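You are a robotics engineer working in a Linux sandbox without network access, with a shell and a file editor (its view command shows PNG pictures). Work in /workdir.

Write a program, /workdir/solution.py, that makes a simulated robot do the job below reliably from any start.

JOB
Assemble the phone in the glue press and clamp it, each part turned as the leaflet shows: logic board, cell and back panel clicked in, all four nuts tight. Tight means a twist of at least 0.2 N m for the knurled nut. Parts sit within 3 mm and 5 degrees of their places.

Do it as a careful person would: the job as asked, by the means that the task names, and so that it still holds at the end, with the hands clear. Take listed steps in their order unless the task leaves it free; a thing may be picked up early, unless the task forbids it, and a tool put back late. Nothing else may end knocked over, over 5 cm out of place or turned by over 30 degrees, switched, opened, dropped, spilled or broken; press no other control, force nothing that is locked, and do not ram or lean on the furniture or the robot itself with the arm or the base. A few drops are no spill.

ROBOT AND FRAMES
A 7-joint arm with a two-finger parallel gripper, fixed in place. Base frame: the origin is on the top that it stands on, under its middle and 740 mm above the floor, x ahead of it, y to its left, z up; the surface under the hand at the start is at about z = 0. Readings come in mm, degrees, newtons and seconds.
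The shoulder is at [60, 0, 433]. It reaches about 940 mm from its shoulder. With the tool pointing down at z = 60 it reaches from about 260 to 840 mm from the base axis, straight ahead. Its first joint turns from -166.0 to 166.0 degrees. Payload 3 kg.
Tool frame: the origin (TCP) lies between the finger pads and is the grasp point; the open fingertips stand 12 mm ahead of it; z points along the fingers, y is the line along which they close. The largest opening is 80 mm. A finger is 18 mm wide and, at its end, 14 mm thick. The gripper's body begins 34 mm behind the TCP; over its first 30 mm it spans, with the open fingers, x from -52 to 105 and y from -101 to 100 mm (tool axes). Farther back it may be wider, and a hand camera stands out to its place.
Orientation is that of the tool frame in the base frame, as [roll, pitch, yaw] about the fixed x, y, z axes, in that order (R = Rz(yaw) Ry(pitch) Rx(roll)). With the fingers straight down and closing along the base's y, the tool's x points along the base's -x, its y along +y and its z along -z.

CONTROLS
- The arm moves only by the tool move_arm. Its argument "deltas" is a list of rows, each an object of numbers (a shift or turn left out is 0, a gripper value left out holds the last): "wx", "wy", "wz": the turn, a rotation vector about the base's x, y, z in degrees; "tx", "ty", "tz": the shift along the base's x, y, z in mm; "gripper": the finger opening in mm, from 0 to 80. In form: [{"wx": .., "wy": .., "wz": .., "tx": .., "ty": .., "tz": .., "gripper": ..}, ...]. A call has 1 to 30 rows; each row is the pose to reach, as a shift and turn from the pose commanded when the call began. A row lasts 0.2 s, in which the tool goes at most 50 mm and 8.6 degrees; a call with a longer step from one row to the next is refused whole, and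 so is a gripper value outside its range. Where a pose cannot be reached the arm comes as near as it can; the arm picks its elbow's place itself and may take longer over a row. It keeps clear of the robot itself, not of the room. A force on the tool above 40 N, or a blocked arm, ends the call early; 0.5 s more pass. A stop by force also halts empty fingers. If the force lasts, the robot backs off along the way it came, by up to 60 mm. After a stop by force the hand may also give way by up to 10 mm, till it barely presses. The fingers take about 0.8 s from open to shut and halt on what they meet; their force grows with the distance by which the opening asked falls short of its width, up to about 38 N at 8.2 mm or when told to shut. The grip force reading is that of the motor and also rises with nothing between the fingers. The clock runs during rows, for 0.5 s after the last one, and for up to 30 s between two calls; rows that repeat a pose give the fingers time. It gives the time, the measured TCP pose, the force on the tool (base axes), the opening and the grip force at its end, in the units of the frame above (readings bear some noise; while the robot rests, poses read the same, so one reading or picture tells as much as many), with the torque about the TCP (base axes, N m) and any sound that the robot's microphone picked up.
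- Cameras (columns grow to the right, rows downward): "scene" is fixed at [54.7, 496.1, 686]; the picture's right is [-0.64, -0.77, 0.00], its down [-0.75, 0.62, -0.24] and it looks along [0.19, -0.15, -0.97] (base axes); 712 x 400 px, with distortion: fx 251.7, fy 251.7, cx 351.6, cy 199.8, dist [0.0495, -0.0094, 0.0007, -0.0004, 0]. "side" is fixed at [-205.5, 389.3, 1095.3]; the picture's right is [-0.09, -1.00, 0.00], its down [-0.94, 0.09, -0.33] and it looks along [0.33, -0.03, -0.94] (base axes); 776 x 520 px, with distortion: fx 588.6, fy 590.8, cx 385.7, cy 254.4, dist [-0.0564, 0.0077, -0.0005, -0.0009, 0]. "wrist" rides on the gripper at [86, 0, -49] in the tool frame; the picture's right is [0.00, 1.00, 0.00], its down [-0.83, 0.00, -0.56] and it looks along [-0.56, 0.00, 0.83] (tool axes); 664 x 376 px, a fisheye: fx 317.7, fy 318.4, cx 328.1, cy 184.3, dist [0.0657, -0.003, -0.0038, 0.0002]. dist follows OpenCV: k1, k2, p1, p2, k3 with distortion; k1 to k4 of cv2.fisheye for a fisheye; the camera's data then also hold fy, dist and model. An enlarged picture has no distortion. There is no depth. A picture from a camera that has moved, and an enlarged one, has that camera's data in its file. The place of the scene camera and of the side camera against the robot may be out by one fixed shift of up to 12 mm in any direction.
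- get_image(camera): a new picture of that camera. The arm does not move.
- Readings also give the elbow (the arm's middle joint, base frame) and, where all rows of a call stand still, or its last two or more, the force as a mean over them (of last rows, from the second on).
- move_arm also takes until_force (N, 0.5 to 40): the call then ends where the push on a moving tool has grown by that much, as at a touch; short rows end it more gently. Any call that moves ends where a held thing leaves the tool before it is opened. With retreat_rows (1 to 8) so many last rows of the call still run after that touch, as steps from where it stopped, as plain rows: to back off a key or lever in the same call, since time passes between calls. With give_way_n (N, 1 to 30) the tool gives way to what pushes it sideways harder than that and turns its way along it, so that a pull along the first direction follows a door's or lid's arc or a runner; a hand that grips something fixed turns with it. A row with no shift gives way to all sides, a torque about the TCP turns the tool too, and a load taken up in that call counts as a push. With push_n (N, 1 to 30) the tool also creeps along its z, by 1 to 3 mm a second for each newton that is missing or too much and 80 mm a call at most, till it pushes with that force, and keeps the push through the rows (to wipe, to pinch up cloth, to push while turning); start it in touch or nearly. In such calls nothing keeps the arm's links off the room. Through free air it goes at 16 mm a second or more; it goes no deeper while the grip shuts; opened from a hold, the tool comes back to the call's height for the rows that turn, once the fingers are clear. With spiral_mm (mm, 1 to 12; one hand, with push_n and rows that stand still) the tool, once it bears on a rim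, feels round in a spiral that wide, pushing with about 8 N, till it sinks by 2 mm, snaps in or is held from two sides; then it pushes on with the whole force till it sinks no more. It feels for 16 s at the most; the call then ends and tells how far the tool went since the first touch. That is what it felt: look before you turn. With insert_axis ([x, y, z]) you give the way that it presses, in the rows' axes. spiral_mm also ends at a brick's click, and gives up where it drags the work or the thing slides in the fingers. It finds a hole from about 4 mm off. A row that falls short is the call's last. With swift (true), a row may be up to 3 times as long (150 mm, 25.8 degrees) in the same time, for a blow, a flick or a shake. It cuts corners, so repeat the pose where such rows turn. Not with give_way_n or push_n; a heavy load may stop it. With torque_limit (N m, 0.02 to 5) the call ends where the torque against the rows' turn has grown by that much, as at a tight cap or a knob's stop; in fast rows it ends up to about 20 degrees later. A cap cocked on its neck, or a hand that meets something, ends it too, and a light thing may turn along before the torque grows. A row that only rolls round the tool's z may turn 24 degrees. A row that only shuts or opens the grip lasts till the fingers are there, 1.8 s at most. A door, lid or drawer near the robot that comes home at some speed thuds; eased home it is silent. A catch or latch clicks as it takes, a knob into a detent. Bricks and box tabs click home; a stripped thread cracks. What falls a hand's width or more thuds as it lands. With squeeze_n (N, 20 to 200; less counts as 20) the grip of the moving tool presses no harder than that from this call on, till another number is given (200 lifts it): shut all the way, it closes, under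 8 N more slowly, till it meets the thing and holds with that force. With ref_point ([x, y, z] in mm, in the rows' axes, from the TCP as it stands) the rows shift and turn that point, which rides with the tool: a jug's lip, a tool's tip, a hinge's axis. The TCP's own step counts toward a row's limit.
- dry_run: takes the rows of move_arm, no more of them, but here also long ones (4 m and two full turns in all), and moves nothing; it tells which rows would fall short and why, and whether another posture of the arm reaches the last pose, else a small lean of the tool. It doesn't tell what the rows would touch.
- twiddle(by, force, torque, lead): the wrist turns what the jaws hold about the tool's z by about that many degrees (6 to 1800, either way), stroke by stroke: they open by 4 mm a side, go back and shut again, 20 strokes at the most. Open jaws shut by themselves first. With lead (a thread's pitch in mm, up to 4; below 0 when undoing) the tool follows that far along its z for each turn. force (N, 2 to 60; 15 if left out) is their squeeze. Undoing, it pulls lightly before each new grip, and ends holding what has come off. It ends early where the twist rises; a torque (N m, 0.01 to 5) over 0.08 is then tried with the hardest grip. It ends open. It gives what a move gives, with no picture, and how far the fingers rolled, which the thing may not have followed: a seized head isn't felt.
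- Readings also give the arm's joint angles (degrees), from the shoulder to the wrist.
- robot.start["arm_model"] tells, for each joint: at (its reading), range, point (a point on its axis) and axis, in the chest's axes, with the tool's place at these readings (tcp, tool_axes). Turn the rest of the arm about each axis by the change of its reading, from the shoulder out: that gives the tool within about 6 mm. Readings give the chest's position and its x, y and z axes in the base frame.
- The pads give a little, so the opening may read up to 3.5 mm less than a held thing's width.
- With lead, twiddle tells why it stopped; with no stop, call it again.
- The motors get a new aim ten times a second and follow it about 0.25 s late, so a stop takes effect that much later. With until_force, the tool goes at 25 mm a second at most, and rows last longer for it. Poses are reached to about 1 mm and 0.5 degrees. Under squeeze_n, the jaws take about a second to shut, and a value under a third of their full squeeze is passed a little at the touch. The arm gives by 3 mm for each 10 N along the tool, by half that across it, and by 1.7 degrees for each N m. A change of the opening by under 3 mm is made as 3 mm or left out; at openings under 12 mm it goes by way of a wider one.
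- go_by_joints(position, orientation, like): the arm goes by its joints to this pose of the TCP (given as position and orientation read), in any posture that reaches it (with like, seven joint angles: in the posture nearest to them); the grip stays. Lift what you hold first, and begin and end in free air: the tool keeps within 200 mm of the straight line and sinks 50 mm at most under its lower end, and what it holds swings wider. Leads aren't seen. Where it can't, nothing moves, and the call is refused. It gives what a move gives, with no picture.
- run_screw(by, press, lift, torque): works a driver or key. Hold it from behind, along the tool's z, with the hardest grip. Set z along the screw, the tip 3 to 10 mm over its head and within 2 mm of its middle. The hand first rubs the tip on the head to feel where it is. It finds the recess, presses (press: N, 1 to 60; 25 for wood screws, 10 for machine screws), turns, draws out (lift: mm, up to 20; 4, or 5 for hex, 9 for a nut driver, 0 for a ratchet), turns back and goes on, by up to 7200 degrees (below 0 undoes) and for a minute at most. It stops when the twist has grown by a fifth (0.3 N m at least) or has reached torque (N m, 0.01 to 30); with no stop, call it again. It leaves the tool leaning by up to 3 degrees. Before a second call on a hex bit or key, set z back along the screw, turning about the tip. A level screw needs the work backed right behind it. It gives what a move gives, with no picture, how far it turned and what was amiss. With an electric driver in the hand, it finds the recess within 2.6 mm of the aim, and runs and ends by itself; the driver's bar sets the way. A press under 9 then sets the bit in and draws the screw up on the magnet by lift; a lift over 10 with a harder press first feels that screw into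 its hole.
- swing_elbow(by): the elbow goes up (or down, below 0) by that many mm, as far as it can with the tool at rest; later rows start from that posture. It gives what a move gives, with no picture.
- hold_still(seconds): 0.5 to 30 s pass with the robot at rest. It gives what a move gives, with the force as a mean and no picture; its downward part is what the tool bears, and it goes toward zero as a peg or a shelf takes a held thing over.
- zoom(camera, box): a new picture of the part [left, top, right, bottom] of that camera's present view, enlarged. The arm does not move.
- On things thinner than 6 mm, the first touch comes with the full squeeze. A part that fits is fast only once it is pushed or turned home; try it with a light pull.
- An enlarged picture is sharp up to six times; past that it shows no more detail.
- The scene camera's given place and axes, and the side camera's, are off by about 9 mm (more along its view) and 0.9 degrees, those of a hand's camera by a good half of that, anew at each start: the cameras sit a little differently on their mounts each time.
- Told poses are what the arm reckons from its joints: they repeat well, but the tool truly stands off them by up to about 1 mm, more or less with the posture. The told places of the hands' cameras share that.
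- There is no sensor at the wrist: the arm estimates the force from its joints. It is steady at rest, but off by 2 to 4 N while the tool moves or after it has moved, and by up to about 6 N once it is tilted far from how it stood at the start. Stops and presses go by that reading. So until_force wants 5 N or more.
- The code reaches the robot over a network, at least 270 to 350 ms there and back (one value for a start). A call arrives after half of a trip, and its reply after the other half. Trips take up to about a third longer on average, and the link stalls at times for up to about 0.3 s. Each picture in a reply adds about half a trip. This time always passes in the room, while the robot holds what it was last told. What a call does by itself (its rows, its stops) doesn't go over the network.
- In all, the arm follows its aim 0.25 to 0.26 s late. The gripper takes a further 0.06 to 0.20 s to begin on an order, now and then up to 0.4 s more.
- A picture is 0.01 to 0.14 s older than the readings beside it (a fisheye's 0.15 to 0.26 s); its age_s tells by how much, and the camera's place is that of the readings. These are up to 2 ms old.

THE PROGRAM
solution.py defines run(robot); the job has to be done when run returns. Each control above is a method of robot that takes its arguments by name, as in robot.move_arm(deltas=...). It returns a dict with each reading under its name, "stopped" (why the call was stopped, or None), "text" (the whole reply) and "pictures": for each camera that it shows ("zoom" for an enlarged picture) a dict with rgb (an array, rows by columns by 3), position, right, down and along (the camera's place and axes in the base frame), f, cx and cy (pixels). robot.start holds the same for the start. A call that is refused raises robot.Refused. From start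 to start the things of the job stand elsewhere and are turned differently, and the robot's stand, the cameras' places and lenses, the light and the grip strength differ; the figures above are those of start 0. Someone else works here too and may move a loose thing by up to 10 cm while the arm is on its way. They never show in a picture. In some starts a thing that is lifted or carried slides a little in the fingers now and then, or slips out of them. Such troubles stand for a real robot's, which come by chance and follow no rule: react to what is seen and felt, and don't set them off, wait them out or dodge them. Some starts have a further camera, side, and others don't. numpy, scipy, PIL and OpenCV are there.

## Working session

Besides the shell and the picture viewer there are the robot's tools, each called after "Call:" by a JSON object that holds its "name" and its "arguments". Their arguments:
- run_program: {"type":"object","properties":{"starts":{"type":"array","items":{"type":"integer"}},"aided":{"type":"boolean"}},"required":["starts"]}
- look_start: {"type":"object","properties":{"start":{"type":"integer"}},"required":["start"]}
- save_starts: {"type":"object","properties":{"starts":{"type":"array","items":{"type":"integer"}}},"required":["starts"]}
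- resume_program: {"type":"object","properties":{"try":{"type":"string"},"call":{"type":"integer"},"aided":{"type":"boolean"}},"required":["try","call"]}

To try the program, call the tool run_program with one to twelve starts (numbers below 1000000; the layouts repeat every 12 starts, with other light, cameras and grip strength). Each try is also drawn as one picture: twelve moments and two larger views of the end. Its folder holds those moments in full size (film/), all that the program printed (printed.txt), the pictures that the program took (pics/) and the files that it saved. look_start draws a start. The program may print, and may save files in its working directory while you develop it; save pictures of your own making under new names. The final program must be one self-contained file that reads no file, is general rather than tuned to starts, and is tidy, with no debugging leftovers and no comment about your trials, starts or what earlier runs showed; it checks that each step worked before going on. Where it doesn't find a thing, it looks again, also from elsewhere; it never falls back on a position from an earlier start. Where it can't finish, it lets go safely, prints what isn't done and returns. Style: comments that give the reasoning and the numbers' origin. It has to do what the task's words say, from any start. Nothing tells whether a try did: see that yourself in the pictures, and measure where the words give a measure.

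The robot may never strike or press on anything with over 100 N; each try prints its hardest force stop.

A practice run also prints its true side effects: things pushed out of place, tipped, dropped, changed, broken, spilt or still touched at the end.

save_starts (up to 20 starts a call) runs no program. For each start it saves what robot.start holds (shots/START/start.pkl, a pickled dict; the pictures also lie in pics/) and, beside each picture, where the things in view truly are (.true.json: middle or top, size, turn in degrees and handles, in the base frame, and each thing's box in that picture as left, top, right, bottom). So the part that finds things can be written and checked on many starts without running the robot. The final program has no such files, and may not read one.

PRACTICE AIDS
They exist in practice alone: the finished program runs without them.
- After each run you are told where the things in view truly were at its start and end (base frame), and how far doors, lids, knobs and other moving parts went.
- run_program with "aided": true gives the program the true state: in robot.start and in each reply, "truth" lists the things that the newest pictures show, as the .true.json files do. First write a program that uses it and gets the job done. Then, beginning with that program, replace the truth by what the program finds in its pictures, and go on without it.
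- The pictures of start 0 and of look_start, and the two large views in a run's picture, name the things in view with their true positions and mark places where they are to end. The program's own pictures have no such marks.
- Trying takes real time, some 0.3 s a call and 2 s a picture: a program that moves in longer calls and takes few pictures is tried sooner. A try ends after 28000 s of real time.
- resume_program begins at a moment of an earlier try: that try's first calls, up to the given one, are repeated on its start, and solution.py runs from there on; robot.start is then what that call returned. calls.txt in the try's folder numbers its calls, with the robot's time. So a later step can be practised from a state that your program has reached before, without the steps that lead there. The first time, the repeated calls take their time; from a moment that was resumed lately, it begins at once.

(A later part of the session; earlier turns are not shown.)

Call:
{"name": "run_program", "arguments": {"starts": [96,97,98,99,100,101,102,103,104,105,106,107]}}

```text
start 96: the program ran to its end; ended at 2658 s after 1284 calls; force stops 2, the hardest at 40 N; side effects: none; picture: runs/040_start96/film.png
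truly, at the start (base frame, mm): phone chassis middle [252.0, 654.0, 20.0], turned -77.0 degrees; rear camera middle [97.0, 659.0, 18.0], turned -77.0 degrees; buzzer motor middle [111.0, 600.0, 18.0], turned -77.0 degrees; ringer speaker middle [151.0, 671.0, 18.0], turned -77.0 degrees; port board middle [169.0, 614.0, 18.0], turned -77.0 degrees; pressure plate middle [351.0, 190.0, 21.0], turned -90.0 degrees; clamp bar middle [228.0, 230.0, 21.0], turned -90.0 degrees; clamp bar middle [228.0, 160.0, 21.0], turned -90.0 degrees; stop sleeve middle [326.0, -76.0, 12.0], turned 137.0 degrees; stop sleeve middle [296.0, 285.0, 12.0], turned 148.0 degrees; stop sleeve middle [299.0, 123.0, 20.0], turned 136.0 degrees; stop sleeve middle [65.0, 328.0, 12.0], turned 145.0 degrees; logic board middle [86.0, 728.0, 18.0], turned -77.0 degrees; pouch cell middle [79.0, 803.0, 18.0], turned -77.0 degrees; back panel middle [216.0, 809.0, 17.0], turned -77.0 degrees; knurled nut middle [51.0, 241.0, 7.0], turned 12.0 degrees
truly, at the end (base frame, mm): phone chassis middle [231.0, 400.0, 19.0], turned -90.0 degrees; rear camera middle [251.0, 453.0, 20.0], turned -90.0 degrees; buzzer motor middle [251.0, 435.0, 20.0], turned -90.0 degrees; ringer speaker middle [215.0, 349.0, 20.0], turned -90.0 degrees; port board middle [242.0, 349.0, 20.0], turned -91.0 degrees; pressure plate middle [231.0, 400.0, 30.0], turned -90.0 degrees; clamp bar middle [231.0, 439.0, 40.0], turned -90.0 degrees; clamp bar middle [231.0, 362.0, 40.0], turned -90.0 degrees; stop sleeve middle [183.0, 439.0, 24.0], turned 14.0 degrees; stop sleeve middle [185.0, 363.0, 24.0], turned 17.0 degrees; stop sleeve middle [279.0, 362.0, 24.0], turned -164.0 degrees; logic board middle [224.0, 443.0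, 20.0], turned -90.0 degrees; pouch cell middle [231.0, 392.0, 20.0], turned -90.0 degrees; back panel middle [231.0, 400.0, 24.0], turned -90.0 degrees; knurled nut middle [278.0, 362.0, 52.0], turned -56.0 degrees; knurled nut middle [278.0, 438.0, 51.0], turned 37.0 degrees
sleeve in its place: the fingers did not shut on it
sleeve in its place: it is not where it was seen
bar in its place: it has slipped out of the fingers
bar in its place: it has to be taken another way
Done.

start 97: the program ran to its end; ended at 2221 s after 1098 calls; force stops 1, the hardest at 40 N; side effects: none; picture: runs/040_start97/film.png
truly, at the start (base frame, mm): phone chassis middle [682.0, 224.0, 20.0], turned -138.0 degrees; rear camera middle [611.0, 363.0, 18.0], turned -138.0 degrees; buzzer motor middle [567.0, 323.0, 18.0], turned -138.0 degrees; ringer speaker middle [648.0, 322.0, 18.0], turned -138.0 degrees; port board middle [607.0, 278.0, 18.0], turned -138.0 degrees; pressure plate middle [383.0, -114.0, 21.0], turned -135.0 degrees; clamp bar middle [324.0, 2.0, 21.0], turned -135.0 degrees; clamp bar middle [274.0, -48.0, 21.0], turned -135.0 degrees; stop sleeve middle [308.0, -391.0, 12.0], turned -63.0 degrees; stop sleeve middle [324.0, -354.0, 12.0], turned 73.0 degrees; stop sleeve middle [225.0, -216.0, 20.0], turned 83.0 degrees; stop sleeve middle [509.0, -56.0, 12.0], turned 39.0 degrees; logic board middle [667.0, 406.0, 18.0], turned -138.0 degrees; pouch cell middle [729.0, 448.0, 18.0], turned -138.0 degrees; back panel middle [801.0, 331.0, 17.0], turned -138.0 degrees; knurled nut middle [374.0, 216.0, 7.0], turned 47.0 degrees
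truly, at the end (base frame, mm): phone chassis middle [446.0, 119.0, 19.0], turned -135.0 degrees; rear camera middle [498.0, 143.0, 20.0], turned -135.0 degrees; buzzer motor middle [485.0, 130.0, 20.0], turned -135.0 degrees; ringer speaker middle [399.0, 94.0, 20.0], turned -135.0 degrees; port board middle [418.0, 75.0, 20.0], turned -135.0 degrees; pressure plate middle [446.0, 120.0, 30.0], turned -135.0 degrees; clamp bar middle [473.0, 147.0, 40.0], turned -135.0 degrees; clamp bar middle [419.0, 93.0, 40.0], turned -135.0 degrees; stop sleeve middle [440.0, 180.0, 24.0], turned 34.0 degrees; stop sleeve middle [386.0, 125.0, 24.0], turned 125.0 degrees; stop sleeve middle [452.0, 60.0, 24.0], turned -6.0 degrees; stop sleeve middle [506.0, 114.0, 24.0], turned -121.0 degrees; logic board middle [471.0, 155.0, 20.0], turned -135.0 degrees; pouch cell middle [441.0, 114.0, 20.0], turned -135.0 degrees; back panel middle [446.0, 119.0, 24.0], turned -135.0 degrees; knurled nut middle [506.0, 113.0, 51.0], turned -65.0 degrees
camera in its place: it has slipped out of the fingers
logic board in its place: it has slipped out of the fingers
Done.

start 98: the program ran to its end; ended at 2114 s after 1025 calls; force stops 0; side effects: none; picture: runs/040_start98/film.png
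truly, at the start (base frame, mm): phone chassis middle [652.0, -318.0, 20.0], turned -174.0 degrees; rear camera middle [675.0, -165.0, 18.0], turned -174.0 degrees; buzzer motor middle [616.0, -171.0, 18.0], turned -174.0 degrees; ringer speaker middle [681.0, -219.0, 18.0], turned -174.0 degrees; port board middle [622.0, -231.0, 18.0], turned -174.0 degrees; pressure plate middle [240.0, -351.0, 21.0], turned 180.0 degrees; clamp bar middle [280.0, -228.0, 21.0], turned 180.0 degrees; clamp bar middle [210.0, -228.0, 21.0], turned 180.0 degrees; stop sleeve middle [391.0, -130.0, 12.0], turned 85.0 degrees; stop sleeve middle [113.0, -368.0, 20.0], turned 128.0 degrees; stop sleeve middle [384.0, -80.0, 12.0], turned 74.0 degrees; stop sleeve middle [193.0, -539.0, 12.0], turned -15.0 degrees; logic board middle [745.0, -162.0, 18.0], turned -174.0 degrees; pouch cell middle [821.0, -164.0, 18.0], turned -174.0 degrees; back panel middle [811.0, -301.0, 17.0], turned -174.0 degrees; knurled nut middle [211.0, -423.0, 7.0], turned 32.0 degrees
truly, at the end (base frame, mm): phone chassis middle [450.0, -231.0, 19.0], turned 180.0 degrees; rear camera middle [503.0, -251.0, 20.0], turned 180.0 degrees; buzzer motor middle [486.0, -251.0, 20.0], turned 180.0 degrees; ringer speaker middle [400.0, -215.0, 20.0], turned 179.0 degrees; port board middle [400.0, -242.0, 20.0], turned 180.0 degrees; pressure plate middle [450.0, -232.0, 30.0], turned -180.0 degrees; clamp bar middle [489.0, -231.0, 40.0], turned 180.0 degrees; clamp bar middle [413.0, -231.0, 40.0], turned -180.0 degrees; stop sleeve middle [488.0, -184.0, 24.0], turned -95.0 degrees; stop sleeve middle [412.0, -278.0, 24.0], turned 88.0 degrees; stop sleeve middle [412.0, -184.0, 24.0], turned 54.0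 degrees; stop sleeve middle [488.0, -278.0, 24.0], turned 85.0 degrees; logic board middle [493.0, -224.0, 20.0], turned 180.0 degrees; pouch cell middle [442.0, -231.0, 20.0], turned 180.0 degrees; back panel middle [450.0, -231.0, 24.0], turned 180.0 degrees; knurled nut middle [412.0, -278.0, 52.0], turned 42.0 degrees
Done.

start 99: the program ran to its end; ended at 2308 s after 1106 calls; force stops 0; side effects: none; picture: runs/040_start99/film.png
truly, at the start (base frame, mm): phone chassis middle [616.0, 286.0, 20.0], turned -146.0 degrees; rear camera middle [567.0, 433.0, 18.0], turned -146.0 degrees; buzzer motor middle [517.0, 400.0, 18.0], turned -146.0 degrees; ringer speaker middle [597.0, 387.0, 18.0], turned -146.0 degrees; port board middle [550.0, 350.0, 18.0], turned -146.0 degrees; pressure plate middle [383.0, -114.0, 21.0], turned -135.0 degrees; clamp bar middle [324.0, 1.0, 21.0], turned -135.0 degrees; clamp bar middle [274.0, -48.0, 21.0], turned -135.0 degrees; stop sleeve middle [349.0, 204.0, 12.0], turned -115.0 degrees; stop sleeve middle [415.0, -351.0, 12.0], turned 114.0 degrees; stop sleeve middle [516.0, -71.0, 12.0], turned 146.0 degrees; stop sleeve middle [221.0, -69.0, 20.0], turned 25.0 degrees; logic board middle [628.0, 467.0, 18.0], turned -146.0 degrees; pouch cell middle [696.0, 500.0, 18.0], turned -146.0 degrees; back panel middle [750.0, 374.0, 17.0], turned -146.0 degrees; knurled nut middle [158.0, -316.0, 7.0], turned 125.0 degrees
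truly, at the end (base frame, mm): phone chassis middle [446.0, 119.0, 19.0], turned -135.0 degrees; rear camera middle [498.0, 143.0, 20.0], turned -135.0 degrees; buzzer motor middle [485.0, 130.0, 20.0], turned -135.0 degrees; ringer speaker middle [398.0, 95.0, 20.0], turned -135.0 degrees; port board middle [418.0, 76.0, 20.0], turned -135.0 degrees; pressure plate middle [447.0, 119.0, 30.0], turned -135.0 degrees; clamp bar middle [474.0, 147.0, 40.0], turned -135.0 degrees; clamp bar middle [419.0, 93.0, 40.0], turned -135.0 degrees; stop sleeve middle [440.0, 180.0, 24.0], turned -95.0 degrees; stop sleeve middle [386.0, 126.0, 24.0], turned -136.0 degrees; stop sleeve middle [506.0, 113.0, 24.0], turned -14.0 degrees; stop sleeve middle [452.0, 59.0, 24.0], turned -60.0 degrees; logic board middle [471.0, 155.0, 20.0], turned -135.0 degrees; pouch cell middle [441.0, 114.0, 20.0], turned -135.0 degrees; back panel middle [446.0, 119.0, 24.0], turned -135.0 degrees; knurled nut middle [506.0, 113.0, 52.0], turned -172.0 degrees
camera in its place: it is not where it was seen
sleeve in its place: no free route was found
nut in its place: the fingers did not shut on it
nut in its place: it is not where it was seen
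Done.

start 100: the program ran to its end; ended at 2108 s after 1060 calls; force stops 1, the hardest at 40 N; side effects: none; picture: runs/040_start100/film.png
truly, at the start (base frame, mm): phone chassis middle [657.0, -341.0, 20.0], turned -159.0 degrees; rear camera middle [641.0, -186.0, 18.0], turned -159.0 degrees; buzzer motor middle [585.0, -207.0, 18.0], turned -159.0 degrees; ringer speaker middle [660.0, -237.0, 18.0], turned -159.0 degrees; port board middle [606.0, -263.0, 18.0], turned -159.0 degrees; pressure plate middle [161.0, -348.0, 21.0], turned 180.0 degrees; clamp bar middle [202.0, -226.0, 21.0], turned 180.0 degrees; clamp bar middle [132.0, -225.0, 21.0], turned 180.0 degrees; stop sleeve middle [274.0, -124.0, 12.0], turned 56.0 degrees; stop sleeve middle [169.0, -425.0, 12.0], turned -84.0 degrees; stop sleeve middle [413.0, -364.0, 12.0], turned -153.0 degrees; stop sleeve middle [342.0, -418.0, 12.0], turned -36.0 degrees; logic board middle [708.0, -166.0, 18.0], turned -159.0 degrees; pouch cell middle [782.0, -149.0, 18.0], turned -159.0 degrees; back panel middle [806.0, -284.0, 17.0], turned -159.0 degrees; knurled nut middle [213.0, -74.0, 7.0], turned 2.0 degrees
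truly, at the end (base frame, mm): phone chassis middle [400.0, -231.0, 19.0], turned 180.0 degrees; rear camera middle [452.0, -251.0, 20.0], turned 180.0 degrees; buzzer motor middle [434.0, -251.0, 20.0], turned 180.0 degrees; ringer speaker middle [349.0, -214.0, 20.0], turned 179.0 degrees; port board middle [349.0, -243.0, 20.0], turned -179.0 degrees; pressure plate middle [400.0, -231.0, 30.0], turned 180.0 degrees; clamp bar middle [438.0, -231.0, 40.0], turned -180.0 degrees; clamp bar middle [362.0, -231.0, 40.0], turned -180.0 degrees; stop sleeve middle [362.0, -278.0, 24.0], turned -4.0 degrees; stop sleeve middle [438.0, -184.0, 24.0], turned 116.0 degrees; stop sleeve middle [362.0, -184.0, 24.0], turned -143.0 degrees; stop sleeve middle [439.0, -278.0, 24.0], turned 135.0 degrees; logic board middle [443.0, -223.0, 20.0], turned 180.0 degrees; pouch cell middle [392.0, -231.0, 20.0], turned -180.0 degrees; back panel middle [400.0, -231.0, 24.0], turned 180.0 degrees; knurled nut middle [362.0, -278.0, 52.0], turned -95.0 degrees
sleeve in its place: the fingers did not shut on it
sleeve in its place: it is not where it was seen
Done.

start 101: the program ran to its end; ended at 2206 s after 1066 calls; force stops 1, the hardest at 40 N; side effects: none; picture: runs/040_start101/film.png
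truly, at the start (base frame, mm): phone chassis middle [723.0, 246.0, 20.0], turned -114.0 degrees; rear camera middle [603.0, 344.0, 18.0], turned -114.0 degrees; buzzer motor middle [578.0, 289.0, 18.0], turned -114.0 degrees; ringer speaker middle [653.0, 321.0, 18.0], turned -114.0 degrees; port board middle [633.0, 264.0, 18.0], turned -114.0 degrees; pressure plate middle [386.0, -116.0, 21.0], turned -136.0 degrees; clamp bar middle [329.0, 0.0, 21.0], turned -136.0 degrees; clamp bar middle [279.0, -48.0, 21.0], turned -136.0 degrees; stop sleeve middle [396.0, -222.0, 12.0], turned 25.0 degrees; stop sleeve middle [165.0, 48.0, 12.0], turned -55.0 degrees; stop sleeve middle [269.0, -84.0, 20.0], turned 42.0 degrees; stop sleeve middle [289.0, -141.0, 20.0], turned -154.0 degrees; logic board middle [636.0, 405.0, 18.0], turned -114.0 degrees; pouch cell middle [676.0, 470.0, 18.0], turned -114.0 degrees; back panel middle [789.0, 392.0, 17.0], turned -114.0 degrees; knurled nut middle [239.0, 136.0, 7.0], turned -165.0 degrees
truly, at the end (base frame, mm): phone chassis middle [446.0, 119.0, 19.0], turned -135.0 degrees; rear camera middle [497.0, 143.0, 20.0], turned -135.0 degrees; buzzer motor middle [485.0, 130.0, 20.0], turned -135.0 degrees; ringer speaker middle [399.0, 94.0, 20.0], turned -135.0 degrees; port board middle [419.0, 75.0, 20.0], turned -134.0 degrees; pressure plate middle [447.0, 119.0, 30.0], turned -135.0 degrees; clamp bar middle [473.0, 146.0, 40.0], turned -135.0 degrees; clamp bar middle [419.0, 93.0, 40.0], turned -135.0 degrees; stop sleeve middle [506.0, 113.0, 24.0], turned 94.0 degrees; stop sleeve middle [453.0, 60.0, 24.0], turned -85.0 degrees; stop sleeve middle [440.0, 180.0, 24.0], turned -8.0 degrees; stop sleeve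 middle [386.0, 126.0, 24.0], turned -95.0 degrees; logic board middle [471.0, 155.0, 20.0], turned -135.0 degrees; pouch cell middle [441.0, 114.0, 20.0], turned -135.0 degrees; back panel middle [446.0, 119.0, 24.0], turned -135.0 degrees; knurled nut middle [440.0, 180.0, 51.0], turned 151.0 degrees
Done.

start 102: the program ran to its end; ended at 1665 s after 804 calls; force stops 0; side effects: gp nut2 on the floor; picture: runs/040_start102/film.png
truly, at the start (base frame, mm): phone chassis middle [723.0, 216.0, 20.0], turned -111.0 degrees; rear camera middle [598.0, 307.0, 18.0], turned -111.0 degrees; buzzer motor middle [576.0, 252.0, 18.0], turned -111.0 degrees; ringer speaker middle [649.0, 287.0, 18.0], turned -111.0 degrees; port board middle [632.0, 230.0, 18.0], turned -111.0 degrees; pressure plate middle [380.0, -97.0, 21.0], turned -133.0 degrees; clamp bar middle [317.0, 16.0, 21.0], turned -133.0 degrees; clamp bar middle [269.0, -35.0, 21.0], turned -133.0 degrees; stop sleeve middle [494.0, -50.0, 12.0], turned -67.0 degrees; stop sleeve middle [444.0, -171.0, 12.0], turned -44.0 degrees; stop sleeve middle [476.0, -5.0, 12.0], turned -92.0 degrees; stop sleeve middle [167.0, -271.0, 12.0], turned -39.0 degrees; logic board middle [628.0, 371.0, 18.0], turned -111.0 degrees; pouch cell middle [664.0, 437.0, 18.0], turned -111.0 degrees; back panel middle [781.0, 365.0, 17.0], turned -111.0 degrees; knurled nut middle [282.0, -206.0, 15.0], turned 157.0 degrees
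truly, at the end (base frame, mm): phone chassis middle [446.0, 120.0, 19.0], turned -135.0 degrees; rear camera middle [497.0, 143.0, 20.0], turned -135.0 degrees; buzzer motor middle [485.0, 130.0, 20.0], turned -135.0 degrees; ringer speaker middle [398.0, 97.0, 20.0], turned -135.0 degrees; port board middle [418.0, 76.0, 20.0], turned -136.0 degrees; pressure plate middle [447.0, 120.0, 30.0], turned -135.0 degrees; clamp bar middle [473.0, 147.0, 40.0], turned -135.0 degrees; clamp bar middle [420.0, 92.0, 40.0], turned 45.0 degrees; stop sleeve middle [506.0, 114.0, 24.0], turned -42.0 degrees; stop sleeve middle [440.0, 180.0, 24.0], turned 156.0 degrees; stop sleeve middle [386.0, 126.0, 24.0], turned 125.0 degrees; stop sleeve middle [453.0, 60.0, 24.0], turned -110.0 degrees; logic board middle [471.0, 156.0, 20.0], turned -136.0 degrees; pouch cell middle [441.0, 114.0, 20.0], turned -135.0 degrees; back panel middle [446.0, 120.0, 24.0], turned -135.0 degrees; knurled nut middle [506.0, 113.0, 58.0], turned 58.0 degrees
bar in its place: it has slipped out of the fingers
nut in its place: it has slipped out of the fingers
no nut was found
Not done: nut in its place, nut tight, nut tight, nut tight, nut tight, nut tight, nut tight, nut tight, nut tight

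start 103: the program ran to its end; ended at 2195 s after 1121 calls; force stops 0; side effects: none; picture: runs/040_start103/film.png
truly, at the start (base frame, mm): phone chassis middle [369.0, 43.0, 20.0], turned -93.0 degrees; rear camera middle [221.0, 92.0, 18.0], turned -93.0 degrees; buzzer motor middle [218.0, 32.0, 18.0], turned -93.0 degrees; ringer speaker middle [276.0, 89.0, 18.0], turned -93.0 degrees; port board middle [278.0, 28.0, 18.0], turned -93.0 degrees; pressure plate middle [256.0, -460.0, 21.0], turned -105.0 degrees; clamp bar middle [147.0, -390.0, 21.0], turned -105.0 degrees; clamp bar middle [129.0, -458.0, 21.0], turned -105.0 degrees; stop sleeve middle [412.0, -558.0, 12.0], turned 34.0 degrees; stop sleeve middle [392.0, -244.0, 12.0], turned 152.0 degrees; stop sleeve middle [328.0, -296.0, 12.0], turned 104.0 degrees; stop sleeve middle [181.0, -434.0, 20.0], turned 59.0 degrees; logic board middle [230.0, 161.0, 18.0], turned -93.0 degrees; pouch cell middle [245.0, 236.0, 18.0], turned -93.0 degrees; back panel middle [378.0, 203.0, 17.0], turned -93.0 degrees; knurled nut middle [418.0, -705.0, 7.0], turned -102.0 degrees
truly, at the end (base frame, mm): phone chassis middle [231.0, -200.0, 19.0], turned -90.0 degrees; rear camera middle [250.0, -147.0, 20.0], turned -90.0 degrees; buzzer motor middle [250.0, -165.0, 20.0], turned -90.0 degrees; ringer speaker middle [214.0, -250.0, 20.0], turned -91.0 degrees; port board middle [241.0, -250.0, 20.0], turned -90.0 degrees; pressure plate middle [231.0, -199.0, 30.0], turned -90.0 degrees; clamp bar middle [230.0, -161.0, 40.0], turned -90.0 degrees; clamp bar middle [231.0, -238.0, 40.0], turned -90.0 degrees; stop sleeve middle [185.0, -238.0, 24.0], turned 154.0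 degrees; stop sleeve middle [278.0, -238.0, 24.0], turned 132.0 degrees; stop sleeve middle [184.0, -162.0, 24.0], turned 163.0 degrees; stop sleeve middle [279.0, -162.0, 24.0], turned -171.0 degrees; logic board middle [223.0, -157.0, 20.0], turned -90.0 degrees; pouch cell middle [231.0, -208.0, 20.0], turned -90.0 degrees; back panel middle [231.0, -200.0, 24.0], turned -90.0 degrees; knurled nut middle [184.0, -238.0, 52.0], turned 59.0 degrees
Done.

start 104: the program ran to its end; ended at 1429 s after 744 calls; force stops 0; side effects: none; picture: runs/040_start104/film.png
truly, at the start (base frame, mm): phone chassis middle [371.0, 118.0, 20.0], turned -80.0 degrees; rear camera middle [216.0, 133.0, 18.0], turned -80.0 degrees; buzzer motor middle [226.0, 73.0, 18.0], turned -80.0 degrees; ringer speaker middle [271.0, 142.0, 18.0], turned -80.0 degrees; port board middle [285.0, 83.0, 18.0], turned -80.0 degrees; pressure plate middle [241.0, -304.0, 21.0], turned -95.0 degrees; clamp bar middle [122.0, -254.0, 21.0], turned -95.0 degrees; clamp bar middle [116.0, -323.0, 21.0], turned -95.0 degrees; stop sleeve middle [404.0, -514.0, 12.0], turned -70.0 degrees; stop sleeve middle [412.0, -65.0, 12.0], turned -33.0 degrees; stop sleeve middle [497.0, -519.0, 12.0], turned 47.0 degrees; stop sleeve middle [239.0, -388.0, 20.0], turned -140.0 degrees; logic board middle [210.0, 202.0, 18.0], turned -80.0 degrees; pouch cell middle [207.0, 278.0, 18.0], turned -80.0 degrees; back panel middle [344.0, 276.0, 17.0], turned -80.0 degrees; knurled nut middle [318.0, -543.0, 7.0], turned 177.0 degrees
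truly, at the end (base frame, mm): phone chassis middle [231.0, -100.0, 19.0], turned -90.0 degrees; rear camera middle [251.0, -46.0, 20.0], turned -90.0 degrees; buzzer motor middle [251.0, -65.0, 20.0], turned -90.0 degrees; ringer speaker middle [215.0, -150.0, 20.0], turned -91.0 degrees; port board middle [242.0, -150.0, 20.0], turned -90.0 degrees; pressure plate middle [231.0, -100.0, 30.0], turned -90.0 degrees; clamp bar middle [231.0, -62.0, 40.0], turned -90.0 degrees; clamp bar middle [230.0, -138.0, 40.0], turned -90.0 degrees; stop sleeve middle [184.0, -62.0, 24.0], turned 51.0 degrees; stop sleeve middle [279.0, -139.0, 24.0], turned -34.0 degrees; stop sleeve middle [278.0, -62.0, 24.0], turned 46.0 degrees; stop sleeve middle [184.0, -137.0, 24.0], turned -92.0 degrees; logic board middle [223.0, -57.0, 20.0], turned -90.0 degrees; pouch cell middle [231.0, -107.0, 20.0], turned -90.0 degrees; back panel middle [231.0, -100.0, 24.0], turned -90.0 degrees; knurled nut middle [318.0, -543.0, 7.0], turned 177.0 degrees
chassis in its place: it has to be taken another way
nut in its place: no free route was found
nut in its place: no free route was found
nut in its place: no free route was found
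nut in its place: no free route was found
nut in its place: no free route was found
nut in its place: no free route was found
nut in its place: no free route was found
nut in its place: no free route was found
nut in its place: no free route was found
nut in its place: no free route was found
nut in its place: no free route was found
nut in its place: no free route was found
nut in its place: no free route was found
nut in its place: no free route was found
nut in its place: no free route was found
nut in its place: no free route was found
gave up on: nut in its place
Not done: nut in its place, nut in its place, nut tight, nut tight, nut tight, nut tight, nut tight, nut tight, nut tight, nut tight

start 105: the program ran to its end; ended at 2460 s after 1236 calls; force stops 0; side effects: none; picture: runs/040_start105/film.png
truly, at the start (base frame, mm): phone chassis middle [713.0, -267.0, 20.0], turned -166.0 degrees; rear camera middle [716.0, -112.0, 18.0], turned -166.0 degrees; buzzer motor middle [658.0, -126.0, 18.0], turned -166.0 degrees; ringer speaker middle [729.0, -165.0, 18.0], turned -166.0 degrees; port board middle [672.0, -184.0, 18.0], turned -166.0 degrees; pressure plate middle [240.0, -351.0, 21.0], turned 180.0 degrees; clamp bar middle [280.0, -228.0, 21.0], turned 180.0 degrees; clamp bar middle [210.0, -228.0, 21.0], turned 180.0 degrees; stop sleeve middle [466.0, -385.0, 12.0], turned -150.0 degrees; stop sleeve middle [495.0, -83.0, 12.0], turned 56.0 degrees; stop sleeve middle [-36.0, -203.0, 12.0], turned 164.0 degrees; stop sleeve middle [515.0, -350.0, 12.0], turned -122.0 degrees; logic board middle [785.0, -100.0, 18.0], turned -166.0 degrees; pouch cell middle [860.0, -92.0, 18.0], turned -166.0 degrees; back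 panel middle [868.0, -229.0, 17.0], turned -166.0 degrees; knurled nut middle [18.0, -520.0, 7.0], turned -76.0 degrees
truly, at the end (base frame, mm): phone chassis middle [450.0, -231.0, 19.0], turned 180.0 degrees; rear camera middle [503.0, -252.0, 20.0], turned 180.0 degrees; buzzer motor middle [485.0, -252.0, 20.0], turned 180.0 degrees; ringer speaker middle [400.0, -215.0, 20.0], turned 180.0 degrees; port board middle [399.0, -243.0, 20.0], turned 180.0 degrees; pressure plate middle [450.0, -231.0, 30.0], turned 180.0 degrees; clamp bar middle [488.0, -231.0, 40.0], turned 180.0 degrees; clamp bar middle [412.0, -231.0, 40.0], turned 180.0 degrees; stop sleeve middle [488.0, -184.0, 24.0], turned 70.0 degrees; stop sleeve middle [412.0, -184.0, 24.0], turned 5.0 degrees; stop sleeve middle [412.0, -278.0, 24.0], turned 153.0 degrees; stop sleeve middle [489.0, -278.0, 24.0], turned 78.0 degrees; logic board middle [493.0, -224.0, 20.0], turned 180.0 degrees; pouch cell middle [442.0, -231.0, 20.0], turned 180.0 degrees; back panel middle [450.0, -231.0, 24.0], turned 180.0 degrees; knurled nut middle [488.0, -278.0, 52.0], turned 54.0 degrees
buzzer in its place: it is not where it was seen
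cell in its place: it has to be taken another way
back panel in its place: it does not lie in its seat
Done.

start 106: the program ran to its end; ended at 2066 s after 1008 calls; force stops 3, the hardest at 40 N; side effects: none; picture: runs/040_start106/film.png
truly, at the start (base frame, mm): phone chassis middle [646.0, -262.0, 20.0], turned 177.0 degrees; rear camera middle [692.0, -114.0, 18.0], turned 177.0 degrees; buzzer motor middle [633.0, -112.0, 18.0], turned 177.0 degrees; ringer speaker middle [690.0, -169.0, 18.0], turned 177.0 degrees; port board middle [630.0, -171.0, 18.0], turned 177.0 degrees; pressure plate middle [200.0, -338.0, 21.0], turned 178.0 degrees; clamp bar middle [244.0, -216.0, 21.0], turned 178.0 degrees; clamp bar middle [174.0, -214.0, 21.0], turned 178.0 degrees; stop sleeve middle [342.0, -329.0, 12.0], turned 112.0 degrees; stop sleeve middle [337.0, -286.0, 12.0], turned 37.0 degrees; stop sleeve middle [379.0, -377.0, 12.0], turned 62.0 degrees; stop sleeve middle [133.0, -195.0, 20.0], turned 44.0 degrees; logic board middle [762.0, -123.0, 18.0], turned 177.0 degrees; pouch cell middle [837.0, -136.0, 18.0], turned 177.0 degrees; back panel middle [805.0, -270.0, 17.0], turned 177.0 degrees; knurled nut middle [295.0, -81.0, 7.0], turned -39.0 degrees
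truly, at the end (base frame, mm): phone chassis middle [450.0, -231.0, 19.0], turned 180.0 degrees; rear camera middle [503.0, -251.0, 20.0], turned 180.0 degrees; buzzer motor middle [485.0, -251.0, 20.0], turned 180.0 degrees; ringer speaker middle [399.0, -215.0, 20.0], turned 180.0 degrees; port board middle [399.0, -242.0, 20.0], turned 180.0 degrees; pressure plate middle [450.0, -231.0, 30.0], turned 180.0 degrees; clamp bar middle [488.0, -230.0, 40.0], turned 180.0 degrees; clamp bar middle [412.0, -230.0, 40.0], turned 180.0 degrees; stop sleeve middle [488.0, -184.0, 24.0], turned 162.0 degrees; stop sleeve middle [412.0, -185.0, 24.0], turned -43.0 degrees; stop sleeve middle [488.0, -277.0, 24.0], turned -77.0 degrees; stop sleeve middle [412.0, -277.0, 24.0], turned 33.0 degrees; logic board middle [493.0, -224.0, 20.0], turned 180.0 degrees; pouch cell middle [443.0, -231.0, 20.0], turned 179.0 degrees; back panel middle [450.0, -231.0, 24.0], turned -180.0 degrees; knurled nut middle [412.0, -278.0, 51.0], turned -93.0 degrees
Done.

start 107: the program ran to its end; ended at 2091 s after 1032 calls; force stops 1, the hardest at 40 N; side effects: none; picture: runs/040_start107/film.png
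truly, at the start (base frame, mm): phone chassis middle [608.0, 250.0, 20.0], turned -135.0 degrees; rear camera middle [530.0, 385.0, 18.0], turned -135.0 degrees; buzzer motor middle [488.0, 342.0, 18.0], turned -135.0 degrees; ringer speaker middle [569.0, 346.0, 18.0], turned -135.0 degrees; port board middle [530.0, 300.0, 18.0], turned -135.0 degrees; pressure plate middle [383.0, -114.0, 21.0], turned -135.0 degrees; clamp bar middle [324.0, 2.0, 21.0], turned -135.0 degrees; clamp bar middle [274.0, -48.0, 21.0], turned -135.0 degrees; stop sleeve middle [313.0, 144.0, 12.0], turned -78.0 degrees; stop sleeve middle [404.0, -166.0, 12.0], turned 12.0 degrees; stop sleeve middle [523.0, 3.0, 12.0], turned 21.0 degrees; stop sleeve middle [315.0, 60.0, 20.0], turned -103.0 degrees; logic board middle [583.0, 431.0, 18.0], turned -135.0 degrees; pouch cell middle [643.0, 477.0, 18.0], turned -135.0 degrees; back panel middle [721.0, 363.0, 17.0], turned -135.0 degrees; knurled nut middle [276.0, -290.0, 8.0], turned -54.0 degrees
truly, at the end (base frame, mm): phone chassis middle [446.0, 120.0, 19.0], turned -135.0 degrees; rear camera middle [497.0, 143.0, 20.0], turned -135.0 degrees; buzzer motor middle [484.0, 130.0, 20.0], turned -135.0 degrees; ringer speaker middle [398.0, 95.0, 20.0], turned -135.0 degrees; port board middle [418.0, 76.0, 20.0], turned -135.0 degrees; pressure plate middle [446.0, 120.0, 30.0], turned -135.0 degrees; clamp bar middle [473.0, 147.0, 40.0], turned -135.0 degrees; clamp bar middle [418.0, 93.0, 40.0], turned -135.0 degrees; stop sleeve middle [386.0, 127.0, 24.0], turned 102.0 degrees; stop sleeve middle [440.0, 180.0, 24.0], turned 12.0 degrees; stop sleeve middle [507.0, 114.0, 24.0], turned 60.0 degrees; stop sleeve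 middle [452.0, 60.0, 24.0], turned -153.0 degrees; logic board middle [471.0, 155.0, 20.0], turned -134.0 degrees; pouch cell middle [440.0, 114.0, 20.0], turned -135.0 degrees; back panel middle [446.0, 120.0, 24.0], turned -135.0 degrees; knurled nut middle [506.0, 113.0, 51.0], turned 150.0 degrees
Done.
```

```bash
cd /workdir; ls runs/040_start104; tail -n 130 runs/040_start104/calls.txt | cut -c1-160 | awk '{printf "%s | ", $0} END {print ""}'; head -c 1500 runs/040_start104/log.txt; echo; wc runs/040_start104/log.txt
```

```text
calls.txt
film
film.png
pics
printed.txt
solution.py
542 1057.0 s zoom | 543 1059.1 s go_by_joints | 544 1059.5 s zoom | 545 1062.2 s move_arm | 546 1064.7 s move_arm | 547 1066.3 s move_arm | 548 1067.8 s move_arm | 549 1070.1 s move_arm | 550 1072.5 s go_by_joints | 551 1072.8 s zoom | 552 1075.1 s go_by_joints | 553 1075.4 s zoom | 554 1076.0 s zoom | 555 1077.9 s move_arm | 556 1079.4 s move_arm | 557 1080.4 s move_arm | 558 1081.9 s move_arm | 559 1083.0 s move_arm | 560 1084.5 s move_arm | 561 1085.5 s move_arm | 562 1087.0 s move_arm | 563 1089.1 s move_arm | 564 1090.4 s move_arm | 565 1091.8 s move_arm | 566 1093.5 s move_arm | 567 1093.9 s zoom | 568 1097.4 s move_arm | 569 1102.5 s go_by_joints | 570 1102.9 s zoom | 571 1105.4 s go_by_joints | 572 1105.8 s zoom | 573 1107.3 s move_arm | 574 1109.8 s move_arm | 575 1111.5 s move_arm | 576 1112.9 s move_arm | 577 1115.2 s move_arm | 578 1117.4 s go_by_joints | 579 1117.8 s zoom | 580 1120.0 s go_by_joints | 581 1120.3 s zoom | 582 1121.4 s zoom | 583 1123.3 s move_arm | 584 1124.8 s move_arm | 585 1125.9 s move_arm | 586 1127.3 s move_arm | 587 1128.4 s move_arm | 588 1129.9 s move_arm | 589 1131.0 s move_arm | 590 1132.4 s move_arm | 591 1134.5 s move_arm | 592 1135.8 s move_arm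 | 593 1137.2 s move_arm | 594 1138.9 s move_arm | 595 1139.2 s zoom | 596 1145.8 s move_arm | 597 1148.9 s go_by_joints | 598 1149.3 s zoom | 599 1151.0 s go_by_joints | 600 1151.4 s zoom | 601 1153.1 s move_arm | 602 1155.6 s move_arm | 603 1157.3 s move_arm | 604 1158.3 s move_arm | 605 1159.8 s move_arm | 606 1161.3 s move_arm | 607 1163.7 s move_arm | 608 1166.4 s go_by_joints | 609 1168.9 s go_by_joints | 610 1170.5 s go_by_joints | 611 1172.1 s go_by_joints | 612 1173.7 s go_by_joints | 613 1175.7 s go_by_joints | 614 1177.3 s go_by_joints | 615 1178.9 s go_by_joints | 616 1180.5 s go_by_joints | 617 1182.7 s go_by_joints | 618 1184.3 s go_by_joints | 619 1185.9 s go_by_joints | 620 1187.5 s go_by_joints | 621 1189.4 s go_by_joints | 622 1191.0 s go_by_joints | 623 1192.6 s go_by_joints | 624 1194.2 s go_by_joints | 625 1195.8 s move_arm | 626 1197.7 s go_by_joints | 627 1199.8 s go_by_joints | 628 1201.4 s go_by_joints | 629 1203.0 s go_by_joints | 630 1205.0 s go_by_joints | 631 1207.0 s go_by_joints | 632 1208.6 s go_by_joints | 633 1210.1 s go_by_joints | 634 1211.7 s go_by_joints | 635 1213.7 s go_by_joints | 636 1215.3 s go_by_joints | 637 1216.9 s go_by_joints | 638 1218.6 s go_by_joints | 639 1220.6 s go_by_joints | 640 1222.2 s go_by_joints | 641 1223.8 s go_by_joints | 642 1225.4 s go_by_joints | 643 1227.0 s move_arm | 644 1231.0 s go_by_joints | 645 1232.9 s go_by_joints | 646 1234.5 s go_by_joints | 647 1236.1 s go_by_joints | 648 1237.8 s go_by_joints | 649 1245.1 s move_arm | 650 1246.7 s go_by_joints | 651 1258.0 s move_arm | 652 1269.1 s move_arm | 653 1279.7 s move_arm | 654 1291.4 s move_arm | 655 1307.0 s move_arm | 656 1323.6 s move_arm | 657 1336.2 s move_arm | 658 1348.2 s move_arm | 659 1363.1 s move_arm | 660 1377.9 s move_arm | 661 1388.5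 s move_arm | 662 1399.4 s move_arm | 663 1410.2 s move_arm | 664 1413.0 s go_by_joints | 665 1415.6 s go_by_joints | 666 1418.8 s move_arm | 667 1421.8 s move_arm | 668 1423.5 s move_arm | 669 1424.9 s move_arm | 670 1427.4 s move_arm | 671 1429.2 s move_arm | 
head: cannot open 'runs/040_start104/log.txt' for reading: No such file or directory
wc: runs/040_start104/log.txt: No such file or directory
```

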